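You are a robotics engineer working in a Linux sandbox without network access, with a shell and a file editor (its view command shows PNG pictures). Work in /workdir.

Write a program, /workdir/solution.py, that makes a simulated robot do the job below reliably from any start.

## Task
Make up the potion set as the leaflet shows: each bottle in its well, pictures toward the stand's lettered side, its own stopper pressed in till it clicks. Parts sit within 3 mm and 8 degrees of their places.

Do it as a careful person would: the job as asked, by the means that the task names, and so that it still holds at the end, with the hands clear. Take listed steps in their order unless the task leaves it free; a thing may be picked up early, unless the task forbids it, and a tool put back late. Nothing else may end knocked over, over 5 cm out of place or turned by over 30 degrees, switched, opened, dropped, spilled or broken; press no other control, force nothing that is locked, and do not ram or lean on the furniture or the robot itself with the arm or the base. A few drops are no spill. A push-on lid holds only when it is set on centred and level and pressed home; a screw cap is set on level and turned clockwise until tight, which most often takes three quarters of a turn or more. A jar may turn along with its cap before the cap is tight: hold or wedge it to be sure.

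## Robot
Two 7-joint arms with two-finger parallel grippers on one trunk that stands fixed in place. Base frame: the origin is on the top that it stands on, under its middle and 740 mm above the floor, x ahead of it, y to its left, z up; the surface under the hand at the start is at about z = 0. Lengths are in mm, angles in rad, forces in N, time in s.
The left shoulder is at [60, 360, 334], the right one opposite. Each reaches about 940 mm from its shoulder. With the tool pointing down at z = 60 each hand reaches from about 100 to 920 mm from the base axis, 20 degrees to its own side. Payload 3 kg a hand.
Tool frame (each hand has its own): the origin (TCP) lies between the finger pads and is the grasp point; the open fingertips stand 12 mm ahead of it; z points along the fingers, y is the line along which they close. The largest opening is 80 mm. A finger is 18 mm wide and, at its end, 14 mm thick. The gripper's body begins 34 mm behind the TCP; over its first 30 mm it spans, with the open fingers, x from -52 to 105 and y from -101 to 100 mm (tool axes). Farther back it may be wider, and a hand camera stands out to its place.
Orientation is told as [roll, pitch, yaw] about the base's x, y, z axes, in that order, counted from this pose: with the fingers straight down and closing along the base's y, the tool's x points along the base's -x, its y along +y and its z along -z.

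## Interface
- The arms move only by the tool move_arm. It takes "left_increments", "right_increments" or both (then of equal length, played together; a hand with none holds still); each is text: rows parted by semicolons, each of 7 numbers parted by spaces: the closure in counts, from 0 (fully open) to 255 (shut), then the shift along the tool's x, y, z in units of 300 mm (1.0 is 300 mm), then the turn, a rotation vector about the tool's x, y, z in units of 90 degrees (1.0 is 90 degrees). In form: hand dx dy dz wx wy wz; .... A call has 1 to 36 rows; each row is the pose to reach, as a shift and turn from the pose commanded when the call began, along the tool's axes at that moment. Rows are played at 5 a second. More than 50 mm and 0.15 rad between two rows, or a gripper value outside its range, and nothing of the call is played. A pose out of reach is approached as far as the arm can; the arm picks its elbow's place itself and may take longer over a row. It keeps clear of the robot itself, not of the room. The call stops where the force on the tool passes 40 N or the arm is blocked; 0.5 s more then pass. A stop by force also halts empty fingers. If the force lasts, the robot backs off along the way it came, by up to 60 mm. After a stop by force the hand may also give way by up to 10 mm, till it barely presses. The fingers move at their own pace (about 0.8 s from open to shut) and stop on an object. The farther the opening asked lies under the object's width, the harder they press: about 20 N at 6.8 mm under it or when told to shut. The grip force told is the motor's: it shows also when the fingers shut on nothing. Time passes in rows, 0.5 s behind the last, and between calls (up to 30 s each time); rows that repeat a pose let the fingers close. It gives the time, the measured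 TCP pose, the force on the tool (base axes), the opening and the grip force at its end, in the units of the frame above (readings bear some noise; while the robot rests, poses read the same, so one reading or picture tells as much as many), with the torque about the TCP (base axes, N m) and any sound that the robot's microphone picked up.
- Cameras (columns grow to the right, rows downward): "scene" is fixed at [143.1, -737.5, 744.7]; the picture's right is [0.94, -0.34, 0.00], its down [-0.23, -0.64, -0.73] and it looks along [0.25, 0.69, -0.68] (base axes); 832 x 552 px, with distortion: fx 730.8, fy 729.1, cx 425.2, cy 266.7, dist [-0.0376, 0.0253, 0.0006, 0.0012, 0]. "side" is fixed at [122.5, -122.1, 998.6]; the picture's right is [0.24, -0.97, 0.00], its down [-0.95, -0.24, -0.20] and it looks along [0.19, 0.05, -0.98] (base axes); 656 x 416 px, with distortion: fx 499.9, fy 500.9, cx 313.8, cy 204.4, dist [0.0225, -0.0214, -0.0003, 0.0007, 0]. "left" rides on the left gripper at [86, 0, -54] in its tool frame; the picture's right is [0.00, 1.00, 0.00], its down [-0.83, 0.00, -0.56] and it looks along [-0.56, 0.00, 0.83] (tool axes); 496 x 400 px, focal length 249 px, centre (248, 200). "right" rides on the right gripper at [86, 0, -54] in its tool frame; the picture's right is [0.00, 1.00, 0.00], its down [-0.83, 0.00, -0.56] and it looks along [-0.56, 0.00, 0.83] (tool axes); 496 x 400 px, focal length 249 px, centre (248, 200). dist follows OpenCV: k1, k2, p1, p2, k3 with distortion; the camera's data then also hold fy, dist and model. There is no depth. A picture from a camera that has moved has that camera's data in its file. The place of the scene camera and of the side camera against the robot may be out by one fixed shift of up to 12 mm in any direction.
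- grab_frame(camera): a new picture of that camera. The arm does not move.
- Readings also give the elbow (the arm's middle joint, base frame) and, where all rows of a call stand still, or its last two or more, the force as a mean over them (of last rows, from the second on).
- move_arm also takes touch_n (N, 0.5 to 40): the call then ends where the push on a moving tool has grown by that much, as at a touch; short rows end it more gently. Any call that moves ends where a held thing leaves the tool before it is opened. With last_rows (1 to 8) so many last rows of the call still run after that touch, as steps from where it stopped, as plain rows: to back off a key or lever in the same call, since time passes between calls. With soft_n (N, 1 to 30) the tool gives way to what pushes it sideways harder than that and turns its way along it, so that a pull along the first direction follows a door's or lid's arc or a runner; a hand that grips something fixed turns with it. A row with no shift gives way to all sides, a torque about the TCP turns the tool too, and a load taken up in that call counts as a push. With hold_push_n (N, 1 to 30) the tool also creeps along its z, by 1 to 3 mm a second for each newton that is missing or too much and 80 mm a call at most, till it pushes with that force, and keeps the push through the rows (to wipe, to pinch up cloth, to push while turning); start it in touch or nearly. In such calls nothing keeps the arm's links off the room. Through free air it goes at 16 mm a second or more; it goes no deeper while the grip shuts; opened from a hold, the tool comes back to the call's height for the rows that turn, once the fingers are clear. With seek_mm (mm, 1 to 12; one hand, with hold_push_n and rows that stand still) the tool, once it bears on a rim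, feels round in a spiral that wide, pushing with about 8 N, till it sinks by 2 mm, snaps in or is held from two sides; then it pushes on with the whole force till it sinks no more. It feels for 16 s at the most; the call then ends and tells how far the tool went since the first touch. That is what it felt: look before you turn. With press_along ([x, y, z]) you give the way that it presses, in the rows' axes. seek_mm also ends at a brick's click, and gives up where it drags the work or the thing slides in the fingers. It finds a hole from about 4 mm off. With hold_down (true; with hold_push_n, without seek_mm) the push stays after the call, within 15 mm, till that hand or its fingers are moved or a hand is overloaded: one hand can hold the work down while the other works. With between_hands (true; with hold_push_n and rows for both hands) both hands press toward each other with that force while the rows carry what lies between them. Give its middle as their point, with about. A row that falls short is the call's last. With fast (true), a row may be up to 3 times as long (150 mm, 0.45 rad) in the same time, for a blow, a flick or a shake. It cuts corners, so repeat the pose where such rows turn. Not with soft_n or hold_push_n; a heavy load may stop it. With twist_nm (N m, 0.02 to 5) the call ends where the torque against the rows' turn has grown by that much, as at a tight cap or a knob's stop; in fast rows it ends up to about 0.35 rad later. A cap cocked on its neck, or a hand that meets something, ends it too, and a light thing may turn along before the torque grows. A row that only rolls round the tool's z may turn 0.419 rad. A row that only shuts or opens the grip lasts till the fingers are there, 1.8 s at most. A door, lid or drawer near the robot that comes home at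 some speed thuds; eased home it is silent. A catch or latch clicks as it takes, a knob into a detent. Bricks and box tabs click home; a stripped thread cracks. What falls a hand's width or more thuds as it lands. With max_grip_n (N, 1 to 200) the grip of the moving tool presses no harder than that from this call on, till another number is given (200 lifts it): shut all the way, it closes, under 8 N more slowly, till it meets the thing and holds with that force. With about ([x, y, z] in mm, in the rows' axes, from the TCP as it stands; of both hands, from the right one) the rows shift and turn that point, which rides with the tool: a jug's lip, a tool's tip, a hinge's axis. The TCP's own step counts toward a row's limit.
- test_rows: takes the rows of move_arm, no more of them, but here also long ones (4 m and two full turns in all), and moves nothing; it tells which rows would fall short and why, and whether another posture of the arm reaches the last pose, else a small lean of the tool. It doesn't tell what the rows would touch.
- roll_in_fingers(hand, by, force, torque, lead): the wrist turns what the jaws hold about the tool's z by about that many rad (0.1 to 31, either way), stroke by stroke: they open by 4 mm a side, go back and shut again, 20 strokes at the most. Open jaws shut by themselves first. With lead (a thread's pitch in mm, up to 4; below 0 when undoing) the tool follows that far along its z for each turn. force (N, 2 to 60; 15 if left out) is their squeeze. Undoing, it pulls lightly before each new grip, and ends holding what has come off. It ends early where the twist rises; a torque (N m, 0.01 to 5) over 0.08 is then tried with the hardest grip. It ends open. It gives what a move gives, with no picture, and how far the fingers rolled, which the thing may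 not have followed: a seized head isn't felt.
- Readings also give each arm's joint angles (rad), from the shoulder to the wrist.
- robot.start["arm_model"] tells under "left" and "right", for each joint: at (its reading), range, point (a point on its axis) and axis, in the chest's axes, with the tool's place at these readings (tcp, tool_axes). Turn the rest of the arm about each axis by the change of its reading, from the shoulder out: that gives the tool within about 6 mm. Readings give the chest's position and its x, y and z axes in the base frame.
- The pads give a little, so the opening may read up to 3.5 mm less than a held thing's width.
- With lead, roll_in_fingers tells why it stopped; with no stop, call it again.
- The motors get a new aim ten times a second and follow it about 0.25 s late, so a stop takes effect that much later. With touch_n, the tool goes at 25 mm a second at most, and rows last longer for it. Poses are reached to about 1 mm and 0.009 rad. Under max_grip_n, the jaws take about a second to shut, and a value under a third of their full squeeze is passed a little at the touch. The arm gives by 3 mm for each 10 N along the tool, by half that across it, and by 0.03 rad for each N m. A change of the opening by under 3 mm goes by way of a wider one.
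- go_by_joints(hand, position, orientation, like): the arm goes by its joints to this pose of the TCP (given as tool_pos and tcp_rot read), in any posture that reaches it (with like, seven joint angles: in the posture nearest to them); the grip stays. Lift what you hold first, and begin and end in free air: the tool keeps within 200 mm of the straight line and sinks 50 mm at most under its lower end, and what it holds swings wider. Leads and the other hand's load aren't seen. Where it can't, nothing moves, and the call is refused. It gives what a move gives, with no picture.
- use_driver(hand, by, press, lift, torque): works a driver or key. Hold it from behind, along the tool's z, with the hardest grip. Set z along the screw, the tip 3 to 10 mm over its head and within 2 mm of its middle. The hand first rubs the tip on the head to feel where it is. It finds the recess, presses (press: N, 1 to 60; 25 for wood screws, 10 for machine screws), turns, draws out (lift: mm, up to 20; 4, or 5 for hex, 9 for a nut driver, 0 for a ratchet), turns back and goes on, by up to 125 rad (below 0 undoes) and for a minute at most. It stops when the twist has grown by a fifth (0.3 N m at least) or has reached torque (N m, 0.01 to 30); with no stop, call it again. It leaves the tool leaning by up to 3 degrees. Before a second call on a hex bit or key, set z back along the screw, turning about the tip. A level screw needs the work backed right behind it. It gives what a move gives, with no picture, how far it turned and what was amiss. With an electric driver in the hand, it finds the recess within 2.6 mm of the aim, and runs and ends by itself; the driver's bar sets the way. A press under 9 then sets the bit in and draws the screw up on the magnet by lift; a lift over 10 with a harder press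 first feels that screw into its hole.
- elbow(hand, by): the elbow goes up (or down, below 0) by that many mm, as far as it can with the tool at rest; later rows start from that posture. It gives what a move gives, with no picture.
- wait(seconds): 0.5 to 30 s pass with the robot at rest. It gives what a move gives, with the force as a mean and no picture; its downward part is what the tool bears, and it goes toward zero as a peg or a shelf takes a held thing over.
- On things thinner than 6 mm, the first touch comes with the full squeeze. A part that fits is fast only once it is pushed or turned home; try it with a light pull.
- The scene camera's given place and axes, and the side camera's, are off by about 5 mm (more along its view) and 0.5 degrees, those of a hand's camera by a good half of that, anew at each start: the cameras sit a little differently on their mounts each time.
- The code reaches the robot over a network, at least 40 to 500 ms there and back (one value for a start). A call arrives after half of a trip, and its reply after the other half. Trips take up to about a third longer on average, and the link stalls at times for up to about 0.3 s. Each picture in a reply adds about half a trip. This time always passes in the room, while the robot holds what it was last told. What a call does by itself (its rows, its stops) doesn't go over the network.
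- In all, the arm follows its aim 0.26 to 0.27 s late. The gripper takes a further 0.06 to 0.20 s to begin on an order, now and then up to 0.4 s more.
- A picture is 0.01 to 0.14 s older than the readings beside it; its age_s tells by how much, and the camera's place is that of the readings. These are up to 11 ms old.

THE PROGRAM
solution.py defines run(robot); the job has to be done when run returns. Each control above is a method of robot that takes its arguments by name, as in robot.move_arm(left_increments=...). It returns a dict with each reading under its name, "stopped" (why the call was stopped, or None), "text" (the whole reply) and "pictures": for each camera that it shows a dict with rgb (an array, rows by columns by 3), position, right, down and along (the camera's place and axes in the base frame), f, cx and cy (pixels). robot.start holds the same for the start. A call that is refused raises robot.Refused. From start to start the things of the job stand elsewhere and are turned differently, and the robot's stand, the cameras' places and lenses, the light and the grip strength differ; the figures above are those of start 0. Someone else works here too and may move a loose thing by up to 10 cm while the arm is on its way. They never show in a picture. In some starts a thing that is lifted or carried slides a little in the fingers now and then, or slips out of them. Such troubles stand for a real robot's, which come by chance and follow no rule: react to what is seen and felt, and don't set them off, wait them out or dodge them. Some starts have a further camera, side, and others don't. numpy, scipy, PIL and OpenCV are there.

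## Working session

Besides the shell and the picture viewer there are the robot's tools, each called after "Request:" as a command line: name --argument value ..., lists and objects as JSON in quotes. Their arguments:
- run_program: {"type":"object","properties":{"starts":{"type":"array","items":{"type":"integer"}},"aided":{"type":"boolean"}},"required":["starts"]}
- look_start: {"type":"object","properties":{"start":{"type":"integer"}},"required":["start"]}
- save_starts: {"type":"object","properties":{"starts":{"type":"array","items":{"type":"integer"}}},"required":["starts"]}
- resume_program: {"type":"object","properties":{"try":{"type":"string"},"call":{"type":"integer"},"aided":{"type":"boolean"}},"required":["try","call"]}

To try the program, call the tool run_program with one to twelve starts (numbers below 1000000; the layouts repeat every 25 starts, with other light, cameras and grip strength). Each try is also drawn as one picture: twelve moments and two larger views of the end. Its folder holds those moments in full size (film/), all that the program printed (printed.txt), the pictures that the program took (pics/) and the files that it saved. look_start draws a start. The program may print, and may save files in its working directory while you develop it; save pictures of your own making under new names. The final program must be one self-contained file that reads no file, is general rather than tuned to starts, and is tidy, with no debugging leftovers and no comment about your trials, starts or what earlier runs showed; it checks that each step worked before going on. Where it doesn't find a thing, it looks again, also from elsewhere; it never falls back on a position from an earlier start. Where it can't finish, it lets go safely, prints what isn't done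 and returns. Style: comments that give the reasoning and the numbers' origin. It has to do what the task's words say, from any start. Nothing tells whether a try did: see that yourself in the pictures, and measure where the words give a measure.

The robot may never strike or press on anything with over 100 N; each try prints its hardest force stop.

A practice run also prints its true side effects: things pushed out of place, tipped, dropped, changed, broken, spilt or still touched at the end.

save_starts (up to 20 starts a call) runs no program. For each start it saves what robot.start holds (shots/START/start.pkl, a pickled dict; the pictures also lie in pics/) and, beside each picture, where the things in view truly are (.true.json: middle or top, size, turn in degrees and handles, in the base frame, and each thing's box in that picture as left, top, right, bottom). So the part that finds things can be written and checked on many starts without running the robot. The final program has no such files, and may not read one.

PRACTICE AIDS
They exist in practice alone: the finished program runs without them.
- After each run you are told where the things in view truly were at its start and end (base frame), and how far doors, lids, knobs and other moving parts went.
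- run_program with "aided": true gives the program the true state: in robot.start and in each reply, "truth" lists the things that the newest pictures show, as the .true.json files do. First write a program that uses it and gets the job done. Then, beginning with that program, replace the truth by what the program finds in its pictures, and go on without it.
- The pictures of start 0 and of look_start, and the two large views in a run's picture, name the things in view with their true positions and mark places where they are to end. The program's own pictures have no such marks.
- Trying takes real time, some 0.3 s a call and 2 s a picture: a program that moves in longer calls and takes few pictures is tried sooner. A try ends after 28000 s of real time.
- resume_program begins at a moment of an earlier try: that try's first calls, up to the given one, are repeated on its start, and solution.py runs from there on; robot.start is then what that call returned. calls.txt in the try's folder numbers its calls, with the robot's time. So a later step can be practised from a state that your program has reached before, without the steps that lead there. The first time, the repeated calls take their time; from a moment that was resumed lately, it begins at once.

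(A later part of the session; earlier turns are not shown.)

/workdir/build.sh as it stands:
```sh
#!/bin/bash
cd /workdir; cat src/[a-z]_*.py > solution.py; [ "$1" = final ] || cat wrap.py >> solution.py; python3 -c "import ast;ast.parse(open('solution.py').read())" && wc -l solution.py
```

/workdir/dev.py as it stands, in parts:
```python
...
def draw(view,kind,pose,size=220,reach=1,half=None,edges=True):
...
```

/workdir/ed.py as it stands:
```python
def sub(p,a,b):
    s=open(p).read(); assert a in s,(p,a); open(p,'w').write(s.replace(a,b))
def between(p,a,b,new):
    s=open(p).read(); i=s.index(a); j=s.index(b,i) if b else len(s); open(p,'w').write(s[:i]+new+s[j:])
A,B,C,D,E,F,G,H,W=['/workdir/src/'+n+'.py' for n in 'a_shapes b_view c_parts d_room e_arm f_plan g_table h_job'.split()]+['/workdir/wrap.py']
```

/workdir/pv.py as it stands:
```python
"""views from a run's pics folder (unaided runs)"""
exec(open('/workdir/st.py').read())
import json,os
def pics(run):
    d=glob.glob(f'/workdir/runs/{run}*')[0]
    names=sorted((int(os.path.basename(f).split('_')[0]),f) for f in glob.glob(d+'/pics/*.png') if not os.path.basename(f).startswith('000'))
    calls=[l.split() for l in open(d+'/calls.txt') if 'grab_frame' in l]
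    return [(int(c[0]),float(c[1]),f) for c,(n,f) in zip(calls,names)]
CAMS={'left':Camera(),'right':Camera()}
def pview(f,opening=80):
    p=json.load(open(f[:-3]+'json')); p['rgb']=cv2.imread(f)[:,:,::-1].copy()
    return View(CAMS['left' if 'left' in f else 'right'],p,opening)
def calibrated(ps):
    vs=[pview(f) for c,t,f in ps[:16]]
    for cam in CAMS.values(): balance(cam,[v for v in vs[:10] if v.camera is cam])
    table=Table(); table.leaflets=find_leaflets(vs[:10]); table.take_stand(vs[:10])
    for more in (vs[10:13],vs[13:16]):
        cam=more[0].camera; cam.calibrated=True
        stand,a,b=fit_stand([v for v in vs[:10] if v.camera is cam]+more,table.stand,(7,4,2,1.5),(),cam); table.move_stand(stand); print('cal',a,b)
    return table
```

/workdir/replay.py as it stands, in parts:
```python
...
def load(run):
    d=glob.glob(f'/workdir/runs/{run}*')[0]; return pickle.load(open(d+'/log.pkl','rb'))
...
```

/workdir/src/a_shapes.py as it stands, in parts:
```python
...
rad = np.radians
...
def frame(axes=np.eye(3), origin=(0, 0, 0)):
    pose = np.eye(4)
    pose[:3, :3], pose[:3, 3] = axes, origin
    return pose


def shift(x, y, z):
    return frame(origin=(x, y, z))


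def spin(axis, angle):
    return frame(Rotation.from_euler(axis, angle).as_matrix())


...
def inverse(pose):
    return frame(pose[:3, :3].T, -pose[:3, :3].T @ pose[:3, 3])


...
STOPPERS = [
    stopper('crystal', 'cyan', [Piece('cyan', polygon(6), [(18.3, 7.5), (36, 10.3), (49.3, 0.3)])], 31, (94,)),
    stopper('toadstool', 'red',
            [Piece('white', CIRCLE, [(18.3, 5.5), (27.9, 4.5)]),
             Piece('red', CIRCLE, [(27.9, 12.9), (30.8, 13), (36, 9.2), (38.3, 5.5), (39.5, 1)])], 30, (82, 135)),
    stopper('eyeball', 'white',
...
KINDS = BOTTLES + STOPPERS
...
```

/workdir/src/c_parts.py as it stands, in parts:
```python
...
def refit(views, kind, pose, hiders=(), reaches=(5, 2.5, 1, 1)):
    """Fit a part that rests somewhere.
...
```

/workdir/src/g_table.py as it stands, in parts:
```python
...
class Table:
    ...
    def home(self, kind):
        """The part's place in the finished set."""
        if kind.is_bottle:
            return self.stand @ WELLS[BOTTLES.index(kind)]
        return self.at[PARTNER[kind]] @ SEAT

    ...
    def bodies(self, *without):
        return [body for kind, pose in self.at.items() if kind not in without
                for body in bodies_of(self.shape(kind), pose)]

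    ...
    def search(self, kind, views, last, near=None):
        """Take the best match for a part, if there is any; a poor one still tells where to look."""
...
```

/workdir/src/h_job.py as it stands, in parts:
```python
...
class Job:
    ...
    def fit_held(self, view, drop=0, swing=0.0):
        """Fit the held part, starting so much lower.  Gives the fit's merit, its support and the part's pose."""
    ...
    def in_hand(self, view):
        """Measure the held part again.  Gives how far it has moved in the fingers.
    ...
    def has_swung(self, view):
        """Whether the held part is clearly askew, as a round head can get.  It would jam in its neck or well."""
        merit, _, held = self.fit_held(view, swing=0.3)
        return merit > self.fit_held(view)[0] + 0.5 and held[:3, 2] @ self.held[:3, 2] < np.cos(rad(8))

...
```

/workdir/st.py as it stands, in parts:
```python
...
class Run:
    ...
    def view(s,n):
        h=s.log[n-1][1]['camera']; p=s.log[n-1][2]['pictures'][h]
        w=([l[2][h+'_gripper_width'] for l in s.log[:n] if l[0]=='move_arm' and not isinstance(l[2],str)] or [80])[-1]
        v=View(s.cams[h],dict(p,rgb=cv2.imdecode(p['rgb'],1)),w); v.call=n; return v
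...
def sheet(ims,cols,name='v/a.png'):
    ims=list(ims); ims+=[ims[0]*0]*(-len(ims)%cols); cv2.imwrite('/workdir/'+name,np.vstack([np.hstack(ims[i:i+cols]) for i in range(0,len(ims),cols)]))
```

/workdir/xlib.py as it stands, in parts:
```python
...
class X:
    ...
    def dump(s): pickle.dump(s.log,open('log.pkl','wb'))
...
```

View /workdir/v/a.png

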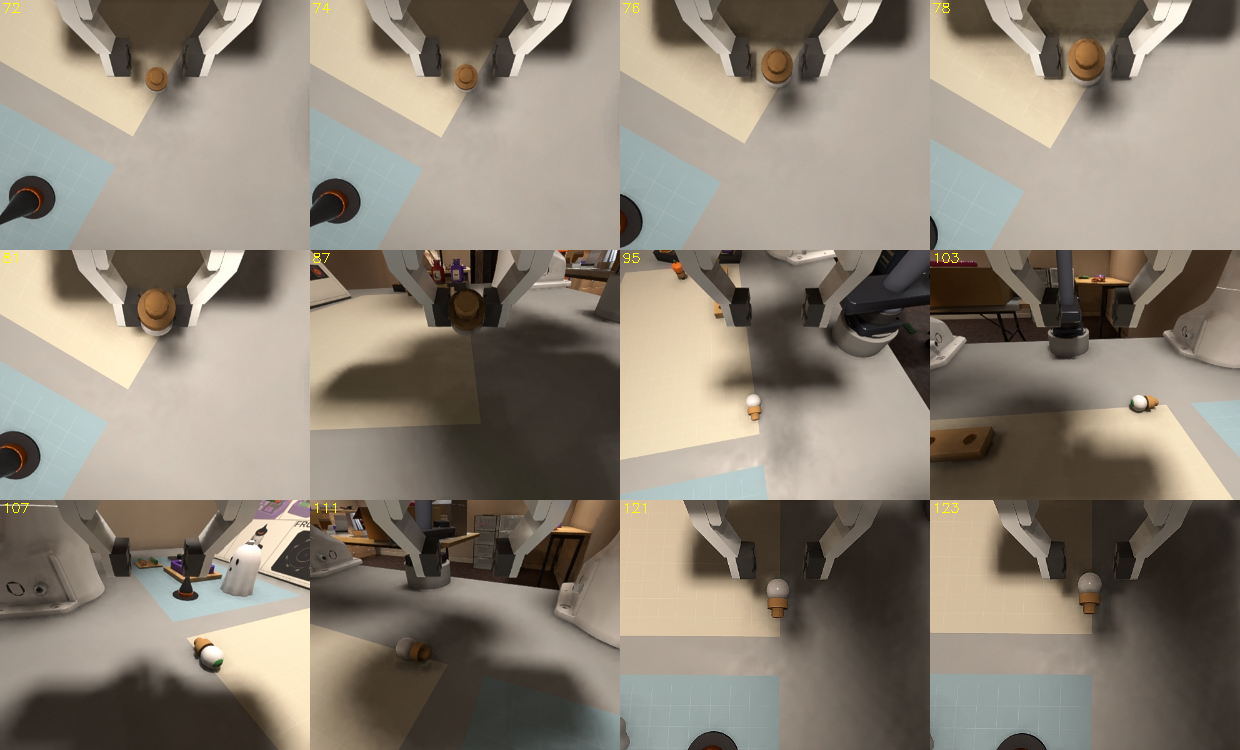

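View /workdir/runs/038_start7007/film.png

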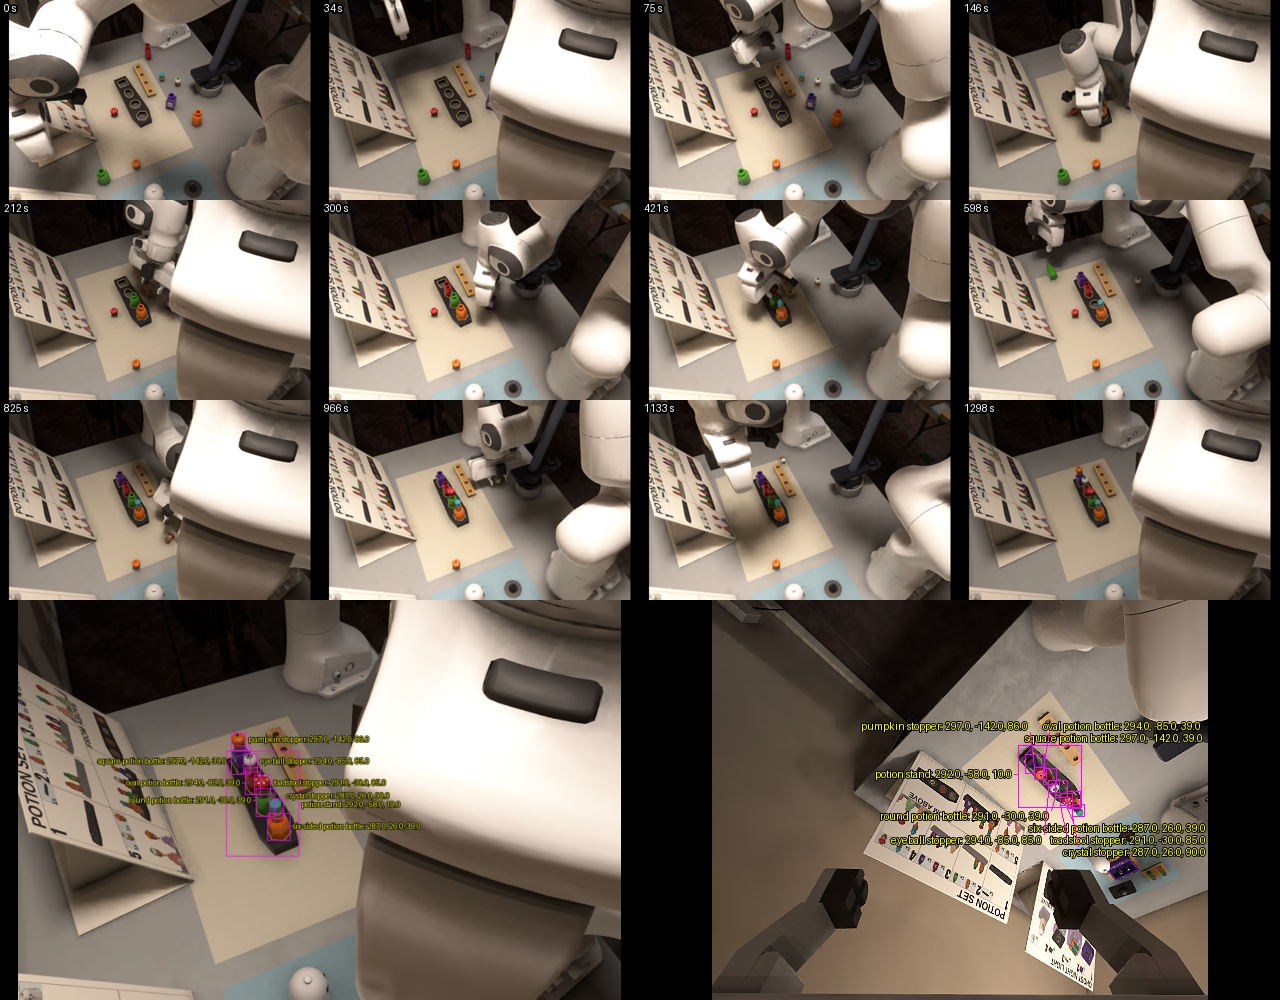

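```bash
cd /workdir; ./build.sh; cat tr.sh; cat moved.py
```

```text
2295 solution.py
#!/bin/bash
# tr.sh RUN FROM TO [grep pattern]: compact trace
f=$(ls -d /workdir/runs/$1*)/trace.txt
awk -v a=${2:-0} -v b=${3:-99999} '{n=substr($1,2)+0; if ($1 ~ /^\[[0-9]+\]$/) c=n; if (c>=a && c<=b) print}' $f | grep -v '] look \|] slide ' | sed -e 's/the force on the tool changed by as much as was asked.*got/TOUCH/; s/ elb [0-9]* j3 [-0-9.]*//; s/  */ /g; s/{.touch_n.: 4.0}/T/' | grep -E "${4:-.}" | cut -c1-${W:-200}
import sys,pickle,glob,numpy as np
for run in sys.argv[1:]:
  for d in sorted(glob.glob(f'/workdir/runs/{run}*')):
    st,L=pickle.load(open(d+'/log.pkl','rb')); last={}; print(d.split('/')[-1])
    for n,(name,kw,rep) in enumerate(L,1):
        if isinstance(rep,str): continue
        if rep.get('heard') and rep['heard']!='snap': print('  ',n,'heard',rep['heard'])
        for t in rep.get('truth') or []:
            c=np.array(t['centre']); k=t['name']
            if k=='leaflet': continue
            hs=[(np.linalg.norm(np.array(rep[h+'_tool_pos'])-c),rep[h+'_grip_force']) for h in('left','right') if h+'_tool_pos' in rep]
            held=any(a<60 and f>5 for a,f in hs)
            if k in last and not held and not last[k][2] and (np.linalg.norm(c-last[k][0])>3 or abs(t.get('tilt',0)-last[k][3])>5):
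                print('  ',k,'calls',last[k][1],n,last[k][0],'->',c,'yaw',t['yaw'],'tilt',t.get('tilt'),'hand',round(min(hs)[0]) if hs else '')
            last[k]=(c,n,held,t.get('tilt',0))
```

Request:
run_program --starts '[7007,7021,6008]' --aided true

```text
start 7007: the program ran to its end; ended at 593 s after 433 calls; force stops 0; side effects: none; picture: runs/041_start7007/film.png
truly, at the start (base frame, mm): potion stand middle [287.0, -55.0, 10.0], turned -85.0 degrees; round potion bottle middle [459.0, 190.0, 35.0], turned -30.0 degrees; square potion bottle middle [167.0, 23.0, 35.0], turned 138.0 degrees; six-sided potion bottle middle [116.0, 122.0, 35.0], turned 4.0 degrees; oval potion bottle middle [147.0, -248.0, 35.0], turned -101.0 degrees; toadstool stopper middle [362.0, -22.0, 20.0], turned 123.0 degrees; pumpkin stopper middle [358.0, 188.0, 21.0], turned -149.0 degrees; crystal stopper middle [146.0, -107.0, 25.0], turned -150.0 degrees; eyeball stopper middle [101.0, -60.0, 20.0], turned 108.0 degrees; leaflet middle [566.0, -148.0, 133.0], turned -84.0 degrees; ghost shade middle [346.0, 303.0, 48.0], turned -100.0 degrees; leaflet middle [595.0, 433.0, 133.0], turned -90.0 degrees; witch hat middle [231.0, 318.0, 23.0], turned -90.0 degrees
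truly, at the end (base frame, mm): potion stand middle [287.0, -54.0, 10.0], turned -85.0 degrees; round potion bottle middle [284.0, -27.0, 39.0], turned -89.0 degrees; square potion bottle middle [295.0, -137.0, 39.0], turned -85.0 degrees; six-sided potion bottle middle [279.0, 29.0, 39.0], turned -85.0 degrees; oval potion bottle middle [289.0, -83.0, 39.0], turned -86.0 degrees; toadstool stopper middle [284.0, -27.0, 85.0], turned 78.0 degrees; pumpkin stopper middle [295.0, -137.0, 86.0], turned -144.0 degrees; crystal stopper middle [279.0, 29.0, 90.0], turned -144.0 degrees; eyeball stopper middle [289.0, -83.0, 85.0], turned 100.0 degrees
Setback: the six-sided bottle slipped from the fingers.
The potion set is made up.
calls 433 real 564 s ['380952']

start 7021: the program ran to its end; ended at 905 s after 577 calls; force stops 0; side effects: none; picture: runs/041_start7021/film.png
truly, at the start (base frame, mm): potion stand middle [436.0, -200.0, 10.0], turned -111.0 degrees; round potion bottle middle [477.0, -38.0, 35.0], turned -133.0 degrees; square potion bottle middle [308.0, -32.0, 35.0], turned 78.0 degrees; six-sided potion bottle middle [211.0, -209.0, 35.0], turned -95.0 degrees; oval potion bottle middle [478.0, 88.0, 35.0], turned -54.0 degrees; toadstool stopper middle [222.0, -43.0, 20.0], turned 102.0 degrees; pumpkin stopper middle [328.0, 83.0, 21.0], turned -151.0 degrees; crystal stopper middle [274.0, -43.0, 10.0], turned -86.0 degrees; eyeball stopper middle [240.0, -350.0, 20.0], turned 85.0 degrees; leaflet middle [634.0, -89.0, 133.0], turned -90.0 degrees; ghost shade middle [396.0, 253.0, 48.0], turned -100.0 degrees; leaflet middle [645.0, 383.0, 133.0], turned -90.0 degrees
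truly, at the end (base frame, mm): potion stand middle [436.0, -201.0, 10.0], turned -111.0 degrees; round potion bottle middle [446.0, -175.0, 39.0], turned -114.0 degrees; square potion bottle middle [406.0, -279.0, 39.0], turned -111.0 degrees; six-sided potion bottle middle [467.0, -123.0, 39.0], turned -112.0 degrees; oval potion bottle middle [426.0, -227.0, 39.0], turned -110.0 degrees; toadstool stopper middle [446.0, -175.0, 85.0], turned 32.0 degrees; pumpkin stopper middle [406.0, -279.0, 86.0], turned -157.0 degrees; crystal stopper middle [467.0, -123.0, 90.0], turned -116.0 degrees; eyeball stopper middle [426.0, -227.0, 85.0], turned 49.0 degrees
Setback: the oval bottle met nothing where it should sit.
Setback: the crystal stopper is not where it was.
The potion set is made up.
calls 577 real 767 s ['495552']

start 6008: the program ran to its end; ended at 466 s after 303 calls; force stops 0; side effects: none; picture: runs/041_start6008/film.png
truly, at the start (base frame, mm): potion stand middle [368.0, -163.0, 10.0], turned -89.0 degrees; round potion bottle middle [439.0, -179.0, 35.0], turned -16.0 degrees; square potion bottle middle [322.0, 75.0, 35.0], turned -33.0 degrees; six-sided potion bottle middle [442.0, -294.0, 35.0], turned -157.0 degrees; oval potion bottle middle [247.0, 4.0, 35.0], turned 42.0 degrees; toadstool stopper middle [260.0, -176.0, 20.0], turned -142.0 degrees; pumpkin stopper middle [462.0, -68.0, 21.0], turned -31.0 degrees; crystal stopper middle [176.0, -200.0, 25.0], turned -37.0 degrees; eyeball stopper middle [415.0, -1.0, 20.0], turned 98.0 degrees; leaflet middle [645.0, 283.0, 133.0], turned -90.0 degrees; ghost shade middle [396.0, 153.0, 48.0], turned -100.0 degrees; leaflet middle [616.0, -164.0, 133.0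], turned -96.0 degrees; night light base middle [361.0, 283.0, 15.0], turned -90.0 degrees; witch hat middle [281.0, 168.0, 23.0], turned -90.0 degrees
truly, at the end (base frame, mm): potion stand middle [367.0, -163.0, 10.0], turned -88.0 degrees; round potion bottle middle [367.0, -135.0, 39.0], turned -89.0 degrees; square potion bottle middle [369.0, -246.0, 39.0], turned -88.0 degrees; six-sided potion bottle middle [365.0, -78.0, 39.0], turned -89.0 degrees; oval potion bottle middle [367.0, -191.0, 39.0], turned -88.0 degrees; toadstool stopper middle [367.0, -135.0, 85.0], turned -141.0 degrees; pumpkin stopper middle [369.0, -246.0, 86.0], turned -59.0 degrees; crystal stopper middle [365.0, -78.0, 90.0], turned -28.0 degrees; eyeball stopper middle [367.0, -191.0, 85.0], turned 10.0 degrees
The potion set is made up.
calls 303 real 463 s ['377592']
```

```bash
cd /workdir; cp final_v2.py solution.py; cat > t93.py <<'E'
exec(open('pv.py').read())
ps=pics(sys.argv[1]); a,b=map(float,sys.argv[2:4]); ims=[]
for c,t,f in ps:
    if a<=t<=b:
        v=pview(f)
        if v.tool[2,3]>float(sys.argv[4]): continue
        im=cv2.resize(v.raw[::-1,::-1,::-1].copy(),(248,200),interpolation=cv2.INTER_AREA); cv2.putText(im,'%d %ds'%(c,t),(2,12),0,.45,(0,255,255),1); ims.append(im)
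print(len(ims)); sheet(ims[:36],6)
E
python3 t93.py 038_start7007 395 600 260
```

```text
30
```

View /workdir/v/a.png

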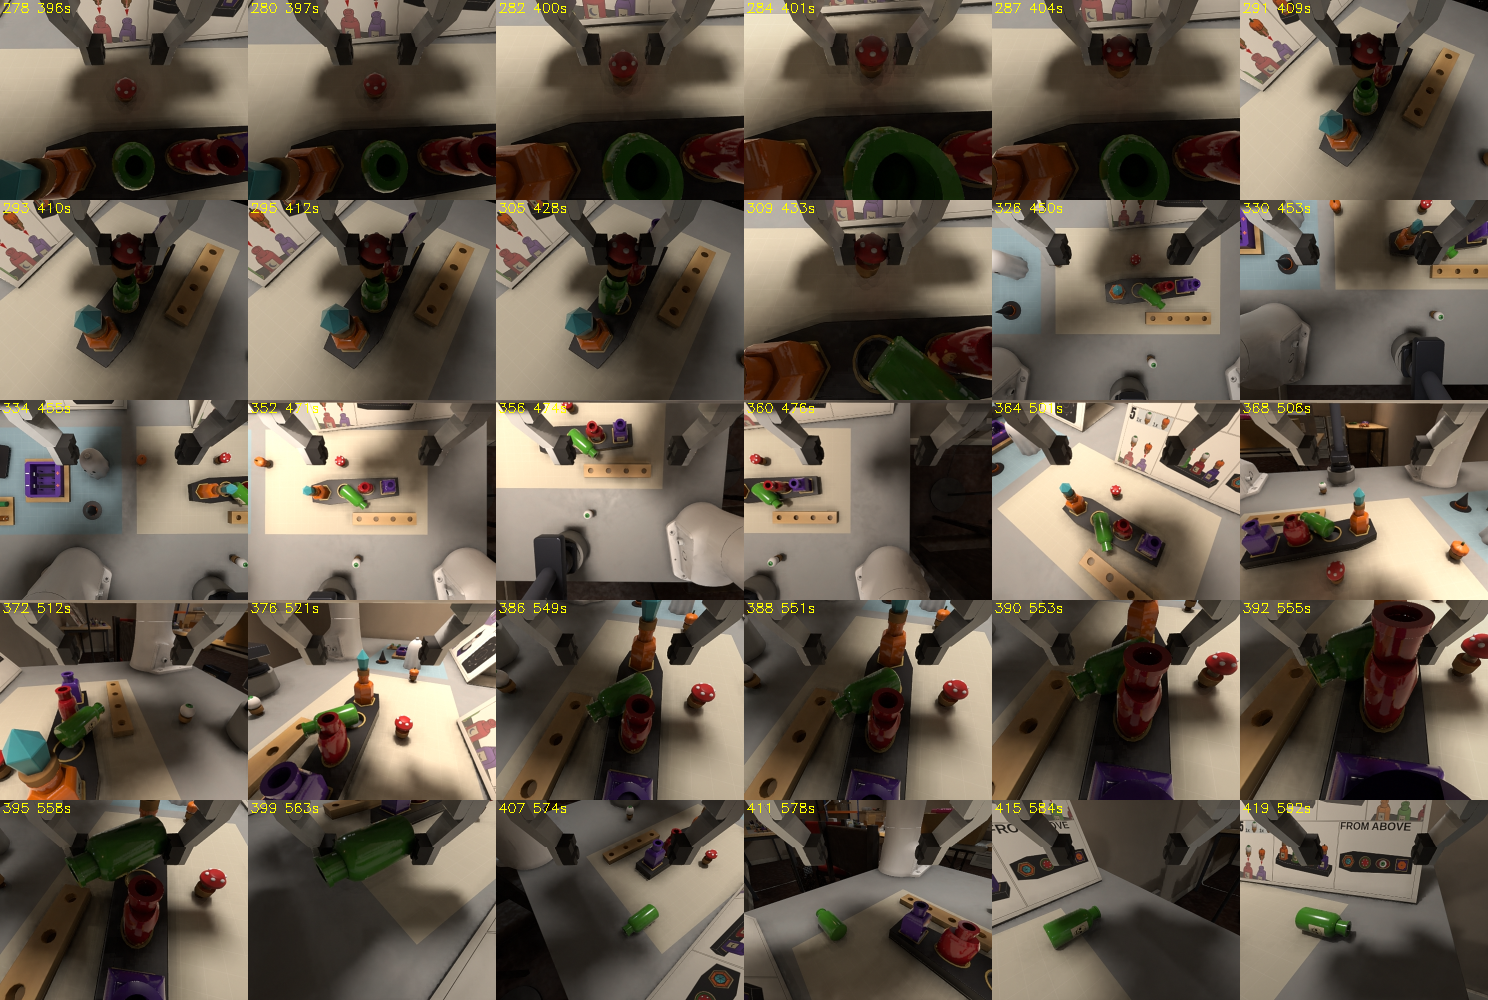

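```bash
cd /workdir; sed -n '284,312p' runs/038_start7007/calls.txt | tr '\n' ';'; echo; python3 t93.py 038_start7007 930 1260 135; cp v/a.png v/b.png
cat > t94.py <<'E'
exec(open('pv.py').read())
ps=pics('038_start7007'); ims=[]
for c,t,f in ps:
    if c in (284,287,291,293,295,305):
        v=pview(f); im=cv2.resize(v.raw[::-1,::-1,::-1][40:260,178:318].copy(),None,fx=1.8,fy=1.8,interpolation=cv2.INTER_CUBIC); im=np.uint8(255*(im/255)**.55); cv2.putText(im,'%d %ds'%(c,t),(2,12),0,.45,(0,255,255),1); ims.append(im); print(c,v.tool[:3,3],v.tool[:3,2])
sheet(ims,6)
E
python3 t94.py
```

```text
284 401.9 s grab_frame;285 403.4 s move_arm;286 404.6 s move_arm;287 404.6 s grab_frame;288 405.2 s test_rows;289 405.3 s test_rows;290 409.3 s move_arm;291 409.4 s grab_frame;292 410.9 s move_arm;293 410.9 s grab_frame;294 412.1 s move_arm;295 412.1 s grab_frame;296 413.2 s move_arm;297 414.9 s move_arm;298 421.0 s move_arm;299 422.2 s move_arm;300 423.2 s move_arm;301 424.2 s move_arm;302 425.2 s move_arm;303 426.4 s move_arm;304 427.9 s move_arm;305 428.0 s grab_frame;306 428.9 s test_rows;307 429.0 s test_rows;308 433.6 s move_arm;309 433.6 s grab_frame;310 435.2 s move_arm;311 437.4 s move_arm;312 438.6 s move_arm;
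25
284 [362.38 -22.59  33.74] [-0.18  0.   -0.98]
287 [362.6  -22.3   54.26] [-0.18  0.   -0.98]
291 [283.21 -28.48 127.73] [-0.1   0.14 -0.99]
293 [284.15 -28.44 116.53] [-0.1   0.14 -0.99]
295 [284.84 -28.93 112.52] [-0.1   0.14 -0.99]
305 [282.09 -30.75 119.26] [-0.11  0.13 -0.99]
```

View /workdir/v/a.png

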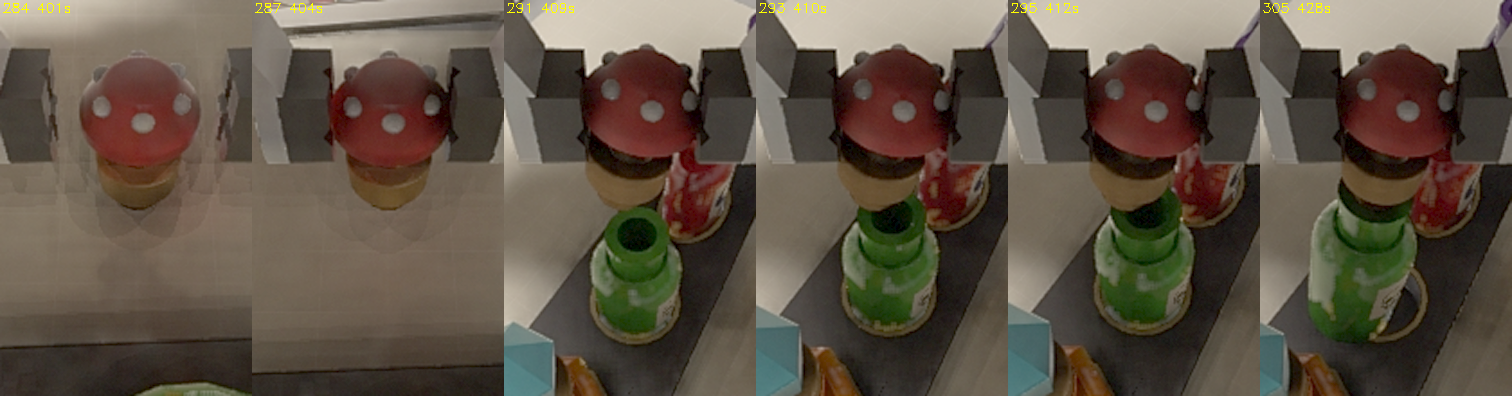

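View /workdir/v/b.png

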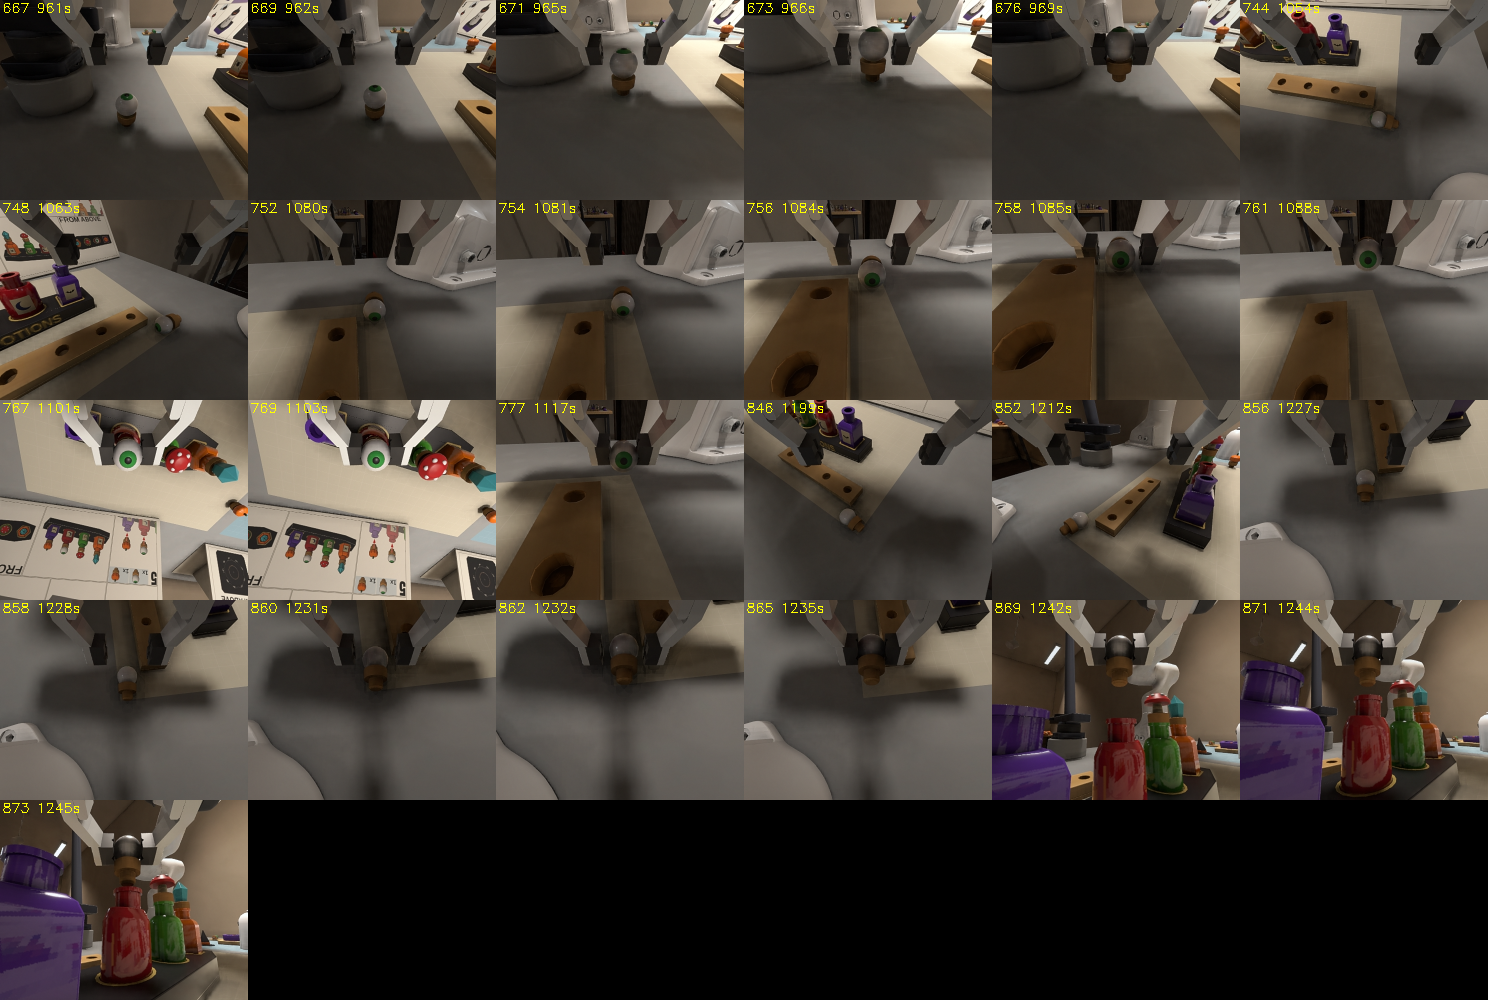

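```bash
cd /workdir; cat > t95.py <<'E'
exec(open('pv.py').read())
ps=pics('038_start7007'); tb=calibrated(ps); F={c:f for c,t,f in ps}; k=STOPPERS[1]
class R: pass
r=R(); r.start=pickle.load(open('shots/7013/start.pkl','rb')); r.Refused=KeyError
job=Job(r); job.table=tb
for o in KINDS[:5]: tb.at[o]=tb.home(o); tb.seated.add(o)
v=pview(F[284],36); p,s=refit([v],k,shift(362,-22,0),tb.bodies()); held=inverse(v.tool)@p; held[1,3]=0; print(s,held)
job.load=k; ims=[]
for c in (287,291,293,295):
    v=pview(F[c],25); job.held=held.copy()
    m0,s0,h0=job.fit_held(v); m,s,h=job.fit_held(v,swing=0.3)
    print(c,'plain %.2f %.2f swung %.2f %.2f angle %.1f'%(m0,s0,m,s,np.degrees(np.arccos(h[:3,2]@held[:3,2]))),'moved',job.in_hand(v),job.has_swung(v), job.held[:3,3], h[:3,3])
    ims+=[draw(v,k,v.tool@h0),draw(v,k,v.tool@h)]
job.held=held.copy()
for c in (287,291,293,295):
    v=pview(F[c],25); mv=job.in_hand(v); m0,s0,h0=job.fit_held(v); m,s,h=job.fit_held(v,swing=0.3); print(c,'%.1f'%mv,'%.2f %.2f'%(m0,m),np.degrees(np.arccos(h[:3,2]@job.held[:3,2])),np.degrees(np.arccos(h[:3,2]@held[:3,2])))
sheet(ims,4)
E
python3 t95.py; cat inhand.sh; grep -l has_swung t*.py; grep -c "has_swung YES" runs/*/trace.txt | grep -v ":0"; ls runs/03*/log.pkl runs/04*/log.pkl | wc -l
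```

```text
cal 881 963
cal 823 823
0.6444149829009 [[-0.98 -0.01  0.18 -5.45]
 [-0.01  1.    0.    0.  ]
 [-0.18  0.   -0.98 33.3 ]
 [ 0.    0.    0.    1.  ]]
287 plain 1.40 0.84 swung 1.41 0.86 angle 0.6 moved 0.0 False [-5.45  0.   33.3 ] [-5.99  0.44 34.17]
291 plain 0.45 0.23 swung 0.89 0.65 angle 11.5 moved 0.0 False [-5.45  0.   33.3 ] [-2.82  5.69 31.3 ]
293 plain 0.49 0.27 swung 0.78 0.61 angle 10.8 moved 0.0 False [-5.45  0.   33.3 ] [-1.87  4.99 31.17]
295 plain 0.47 0.27 swung 0.77 0.61 angle 10.9 moved 0.0 False [-5.45  0.   33.3 ] [-1.85  5.07 31.12]
287 0.0 1.40 1.41 0.5739020523747373 0.5739020523747373
291 0.0 0.45 0.89 11.466910461768974 11.466910461768974
293 0.0 0.49 0.78 10.76250905247839 10.76250905247839
295 0.0 0.47 0.77 10.897355880633345 10.897355880633345
#!/bin/bash
for d in /workdir/runs/$1*; do echo ${d##*/}; grep -E 'HELD|in_hand|>> (insert|set_down)' $d/trace.txt | awk '/>> /{k=2;next} k>0{printf "%s ", $0; k--; if(k==0) print ""}' | sed -e 's/fit_part //; s/ bottle HELD//; s/ stopper HELD//; s/\] in_hand belief/]/; s/TRUE-belief mid(base)/T-b/; s/yaw [-0-9.]* //g; s/  */ /g; s/support/s/; s/.yaw.: [-0-9.]*, .tilt.://' ; done
t95.py
runs/034_start4018/trace.txt:1
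60
```

```bash
cd /workdir; cat > t96.py <<'E'
exec(open('st.py').read())
K={k.name:k for k in KINDS}; out=[]
for d in sorted(glob.glob('runs/03*/log.pkl')+glob.glob('runs/041*/log.pkl'))[int(sys.argv[1])::2]:
    name=d.split('/')[1]
    try: r=Run(name)
    except Exception as e: continue
    ins=False
    for l in open(r.dir+'/trace.txt'):
        m=re.match(r'\[(\d+)\] (.*)',l)
        if not m: continue
        n,t=int(m[1]),m[2]
        if t.startswith('approach'): k=K[' '.join(t.split()[1:3])]; yaw=float(re.search(r'yaw (\S+)',t)[1])
        if t.startswith('>> ') and 'press' not in t: ins='insert' in t
        if ins and t.startswith('in_hand'):
            pos=np.array(re.search(r'\[(.*?)\]',t)[1].split(),float); v=r.view(n); job=r.job(n); job.table.at.pop(k,None); job.load=k
            job.held=frame((inverse(v.tool)@spin('z',rad(yaw)))[:3,:3],pos)
            m0,s0,h0=job.fit_held(v); m1,s1,h=job.fit_held(v,swing=.3)
            out.append((name,n,k.name,m0,s0,m1,s1,np.degrees(np.arccos(min(1,h[:3,2]@job.held[:3,2])))))
pickle.dump(out,open(f'v/swing{sys.argv[1]}.pkl','wb'))
E
export OMP_NUM_THREADS=1 OPENBLAS_NUM_THREADS=1; timeout 550 python3 t96.py 0 & timeout 550 python3 t96.py 1; wait
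python3 - <<'E'
import pickle
o=sum((pickle.load(open(f'/workdir/v/swing{i}.pkl','rb')) for i in (0,1)),[]); print(len(o), sum(x[7]>8 for x in o))
for x in sorted(o,key=lambda x:x[3]-x[5]):
    if x[7]>7 and (x[5]-x[3]>.15 or x[6]-x[4]>.15): print(*x[:3],'plain %.2f %.2f swung %.2f %.2f ang %.0f'%x[3:],'gain %.2f sup %.2f'%(x[5]-x[3],x[6]-x[4]))
E
```

```text
1436 26
033_start4000 237 crystal stopper plain 1.21 0.51 swung 1.50 0.79 ang 7 gain 0.28 sup 0.28
032_start3019 177 oval bottle plain 0.93 0.29 swung 1.19 0.57 ang 11 gain 0.26 sup 0.29
033_start4005 316 crystal stopper plain 1.27 0.61 swung 1.44 0.78 ang 15 gain 0.17 sup 0.16
034_start4018 342 crystal stopper plain 0.84 0.26 swung 1.00 0.39 ang 10 gain 0.16 sup 0.13
```

```bash
cd /workdir; python3 - <<'E'
import pickle
o=sum((pickle.load(open(f'/workdir/v/swing{i}.pkl','rb')) for i in (0,1)),[])
for x in sorted([x for x in o if x[7]>7],key=lambda x:1.3*x[3]-x[5])[:8]:
    print(*x[:3],'plain %.2f %.2f swung %.2f %.2f ang %.0f'%x[3:],'margin %.2f'%(x[5]-1.3*x[3]-.1))
E
grep -B6 -A3 "has_swung YES" runs/034_start4018/trace.txt | cut -c1-170; W=190 ./tr.sh 041_start7021 0 9999 'SETBACK|bring|approach'
```

```text
032_start3019 177 oval bottle plain 0.93 0.29 swung 1.19 0.57 ang 11 margin -0.12
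033_start4000 237 crystal stopper plain 1.21 0.51 swung 1.50 0.79 ang 7 margin -0.18
034_start4018 342 crystal stopper plain 0.84 0.26 swung 1.00 0.39 ang 10 margin -0.19
033_start4005 316 crystal stopper plain 1.27 0.61 swung 1.44 0.78 ang 15 margin -0.32
030_start1012 293 eyeball stopper plain 0.65 0.77 swung 0.58 0.60 ang 9 margin -0.36
033_start4005 314 crystal stopper plain 1.26 0.61 swung 1.38 0.74 ang 8 margin -0.36
031_start2017 433 pumpkin stopper plain 1.06 0.47 swung 1.05 0.50 ang 8 margin -0.43
033_start4001 364 round bottle plain 1.36 0.67 swung 1.43 0.73 ang 8 margin -0.45
[336] >> place crystal stopper 
[339]   move right 36 {} t 535.2 [287.6, -275.7, 149.4] [0.003, 0.848, 0.45] F [0.3, -0.6, 0.3] w 19.6 43.9 elb 652 j3 -0.026 
[341]   move right 14 {} t 538.7 [261.2, -336.4, 138.4] [-0.004, 1.223, -0.49] F [1.1, -0.9, -0.1] w 19.6 43.8 elb 624 j3 -0.281 
[341] >> insert crystal stopper 
[342] look right tool [ 262.06 -336.39  138.15] cam-reading [ 0.86  0.01 -0.25]
[342] in_hand belief [-13.63  -0.    14.15] yaw -0.0 tilt 110.0 TRUE-belief mid(base) [-0.45 -0.66  0.83] {'yaw': 34.0, 'tilt': 2} moved 0.0
[342] has_swung YES
[342] SETBACK the crystal stopper has swung in the fingers
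[342] >> back_off
[342] >> place crystal stopper 
[82] == bring six-sided bottle {'aside': False}
[89] approach six-sided bottle left cost 0.8 final True width 32 height 45 lean -10 goal [ 466.61 -122.93 4. ] yaw -111.3 tilt 0.0
[116] == bring round bottle {'aside': False}
[119] approach round bottle left cost 3.4 final True width 32 height 45 lean 10 goal [ 447.09 -175.68 4. ] yaw -111.8 tilt 0.0
[146] == bring oval bottle {'aside': False}
[155] approach oval bottle right cost 6.2 final True width 25 height 45 lean 10 goal [ 426.37 -228.56 4. ] yaw -111.7 tilt 0.0
[175] SETBACK the oval bottle met nothing where it should sit
[230] == bring oval bottle {'aside': False}
[249] approach oval bottle left cost 24.3 final False width 56.0 height 25 lean -50 goal [440. 105. 19.] yaw -180.0 tilt 90.0
[283] == bring oval bottle {'aside': False}
[286] approach oval bottle left cost 12.1 final False width 25 height 43 lean 60 goal [230. 140. 0.] yaw 60.0 tilt 0.0
[312] == bring oval bottle {'aside': False}
[321] approach oval bottle right cost 3.0 final True width 25 height 45 lean 20 goal [ 426.08 -228.37 4. ] yaw -111.7 tilt 0.0
[350] == bring square bottle {'aside': False}
[357] approach square bottle right cost 4.1 final True width 30 height 45 lean 20 goal [ 405.28 -280.19 4. ] yaw -111.9 tilt 0.0
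[386] == bring crystal stopper {'aside': False}
[405] approach crystal stopper right cost 26.7 final False width 32.0 height 29 lean -56 goal [334.54 -56.78 12.79] yaw -119.6 tilt 94.0
[406] SETBACK the crystal stopper is not where it was
[407] == bring crystal stopper {'aside': False}
[426] approach crystal stopper right cost 21.5 final False width 20 height 17 lean -80 goal [183.22 85.46 12.79] yaw 149.8 tilt 94.0
[460] == bring crystal stopper {'aside': False}
[465] approach crystal stopper right cost 10.6 final True width 20 height 21 lean -50 goal [ 467.44 -124.28 65. ] yaw -112.0 tilt 0.0
[491] == bring toadstool stopper {'aside': False}
[494] approach toadstool stopper right cost 1.9 final True width 26 height 34 lean -20 goal [ 446.81 -175.68 65. ] yaw -69.9 tilt 0.0
[516] == bring eyeball stopper {'aside': False}
[525] approach eyeball stopper left cost 2.4 final True width 23 height 27 lean -20 goal [ 425.05 -227.38 65. ] yaw -36.7 tilt 0.0
[547] == bring pumpkin stopper {'aside': False}
[550] approach pumpkin stopper left cost 1.7 final True width 25 height 30 lean 10 goal [ 404.85 -279.79 65. ] yaw -6.7 tilt 0.0
```

```bash
cd /workdir; python3 - <<'E'
exec(open('ed.py').read())
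sub(H,"""        return merit > self.fit_held(view)[0] + 0.5 and held[:3, 2] @ self.held[:3, 2] < np.cos(rad(8))""",
"""        # With more freedom a fit always gets a little better, so it has to be better by a good third.
        return merit > 1.3 * self.fit_held(view)[0] + 0.1 and held[:3, 2] @ self.held[:3, 2] < np.cos(rad(8))""")
E
W=210 ./tr.sh 041_start7021 160 184 | grep -v likeness; W=200 ./tr.sh 041_start7021 400 406 | tail -8
```

```text
[160] fit_part oval bottle [478.42 86.87 -0. ] yaw -54.3 tilt 0.0 support 0.68
[161] move right 4 T t 238.3 [478.2, 86.0, 44.6] [0.006, 0.169, 2.198] F [-0.1, 0.5, -0.6] w 35.5 0.1 
[162] fit_part oval bottle [478.12 87.39 -0. ] yaw -55.2 tilt 0.0 support 0.73
[163] move right 2 {} t 240.0 [478.0, 86.2, 44.5] [0.006, 0.169, 2.199] F [-1.1, 0.7, 0.3] w 24.2 39.8 
[164] move right 3 {} t 241.3 [477.9, 86.0, 65.2] [0.006, 0.169, 2.198] F [0.7, 0.3, -0.2] w 24.2 40.0 
[165] in_hand belief [-8.55 -0. 43.72] yaw -0.0 tilt 170.0 TRUE-belief mid(base) [ 0.49 -0.23 0.45] {'yaw': -54.0, 'tilt': 0} moved 0.0
[165] >> place oval bottle 
[168] move right 25 {} t 248.4 [425.8, -228.5, 103.1] [-0.004, 0.171, 1.194] F [-0.2, 0.2, -0.9] w 24.2 39.7 
[168] >> insert oval bottle 
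[169] in_hand belief [-18.64 -0.87 56.16] yaw 0.6 tilt 163.6 TRUE-belief mid(base) [-1.53 -3.68 14.64] {'yaw': -112.0, 'tilt': 1} moved 16.0
[169] fit_stand 1 views [ 436.36 -202.35 0. ] yaw -111.7 tilt 0.0 agree 57 of 61
[170] move right 4 T t 250.4 [425.4, -230.2, 87.3] [0.016, 0.283, 1.203] F [0.3, 0.0, 0.5] w 24.2 40.2 
[171] in_hand belief [-21.8 -1.96 68.25] yaw 0.9 tilt 163.8 TRUE-belief mid(base) [-1.16 -1.38 27.14] {'yaw': -111.0, 'tilt': 7} moved 12.6
[171] fit_stand 1 views [ 436.02 -201.98 0. ] yaw -111.5 tilt 0.0 agree 44 of 46
[172] move right 3 T t 252.1 [425.3, -230.4, 96.9] [0.022, 0.279, 1.215] F [0.4, 0.0, 0.6] w 24.2 39.5 
[173] in_hand belief [-21.82 -1. 59.97] yaw 0.9 tilt 162.2 TRUE-belief mid(base) [-0.77 -2.84 19.26] {'yaw': -111.0, 'tilt': 6} moved 8.3
[173] fit_stand 1 views [ 436.2 -202.24 0. ] yaw -111.7 tilt 0.0 agree 53 of 56
[174] move right 3 T t 253.9 [425.6, -230.5, 86.9] [0.017, 0.309, 1.213] F [-0.4, 0.0, -0.3] w 24.2 39.4 
[175] move right 17 T t 258.0 [425.7, -229.8, 63.8] [0.016, 0.309, 1.213] F [0.0, 0.0, -0.7] w 24.2 40.2 
[175] SETBACK the oval bottle met nothing where it should sit
[175] >> back_off
[175] >> place oval bottle 
[178] move right 24 {} t 264.4 [478.9, 84.5, 81.8] [0.018, 0.316, 2.197] F [0.2, -0.1, -0.2] w 24.2 40.1 
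[178] >> set_down 
[179] in_hand belief [-21.82 -1. 59.97] yaw 0.9 tilt 162.2 TRUE-belief mid(base) [ 2.08 -2.04 18.79] {'yaw': -54.0, 'tilt': 8} moved 0.0
[180] move right 4 T t 266.3 [479.8, 85.2, 69.9] [0.009, 0.313, 2.203] F [0.6, 0.1, -0.5] w 24.2 39.7 
[181] move right 8 T t 268.6 [480.5, 86.1, 58.7] [0.009, 0.313, 2.203] F [1.3, -0.3, -0.9] w 24.2 40.0 
[182] move right 2 {} t 269.9 [480.5, 86.0, 58.4] [0.009, 0.313, 2.203] F [-1.3, -0.7, -0.9] w 35.4 0.1 
[183] move right 6 {} t 271.8 [480.1, 85.9, 113.7] [0.009, 0.313, 2.203] F [-0.5, -0.8, 0.5] w 35.4 0.0 
[184] move right 2 {} t 272.9 [480.6, 86.3, 129.9] [0.009, 0.313, 2.203] F [0.7, 0.2, 0.3] w 35.4 0.1 
[184] >> survey
[402] search_part crystal stopper [275.33 -68.02 11.39] yaw -86.0 tilt 94.0 score 0.66
[402] search_propped crystal stopper [275.54 -68.09 11.54] yaw -7.5 tilt 94.0 score 0.69
[405] move right 16 {} t 625.5 [278.1, -37.7, 72.5] [0.0, 0.178, 1.051] F [-0.3, 0.3, 0.6] w 42.3 0.1 
[405] approach crystal stopper right cost 26.7 final False width 32.0 height 29 lean -56 goal [334.54 -56.78 12.79] yaw -119.6 tilt 94.0
[405] >> take crystal stopper 
[406] fit_part crystal stopper [275.33 -68.02 11.39] yaw -86.0 tilt 94.0 support 0.00
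[406] SETBACK the crystal stopper is not where it was
[406] >> back_off
```

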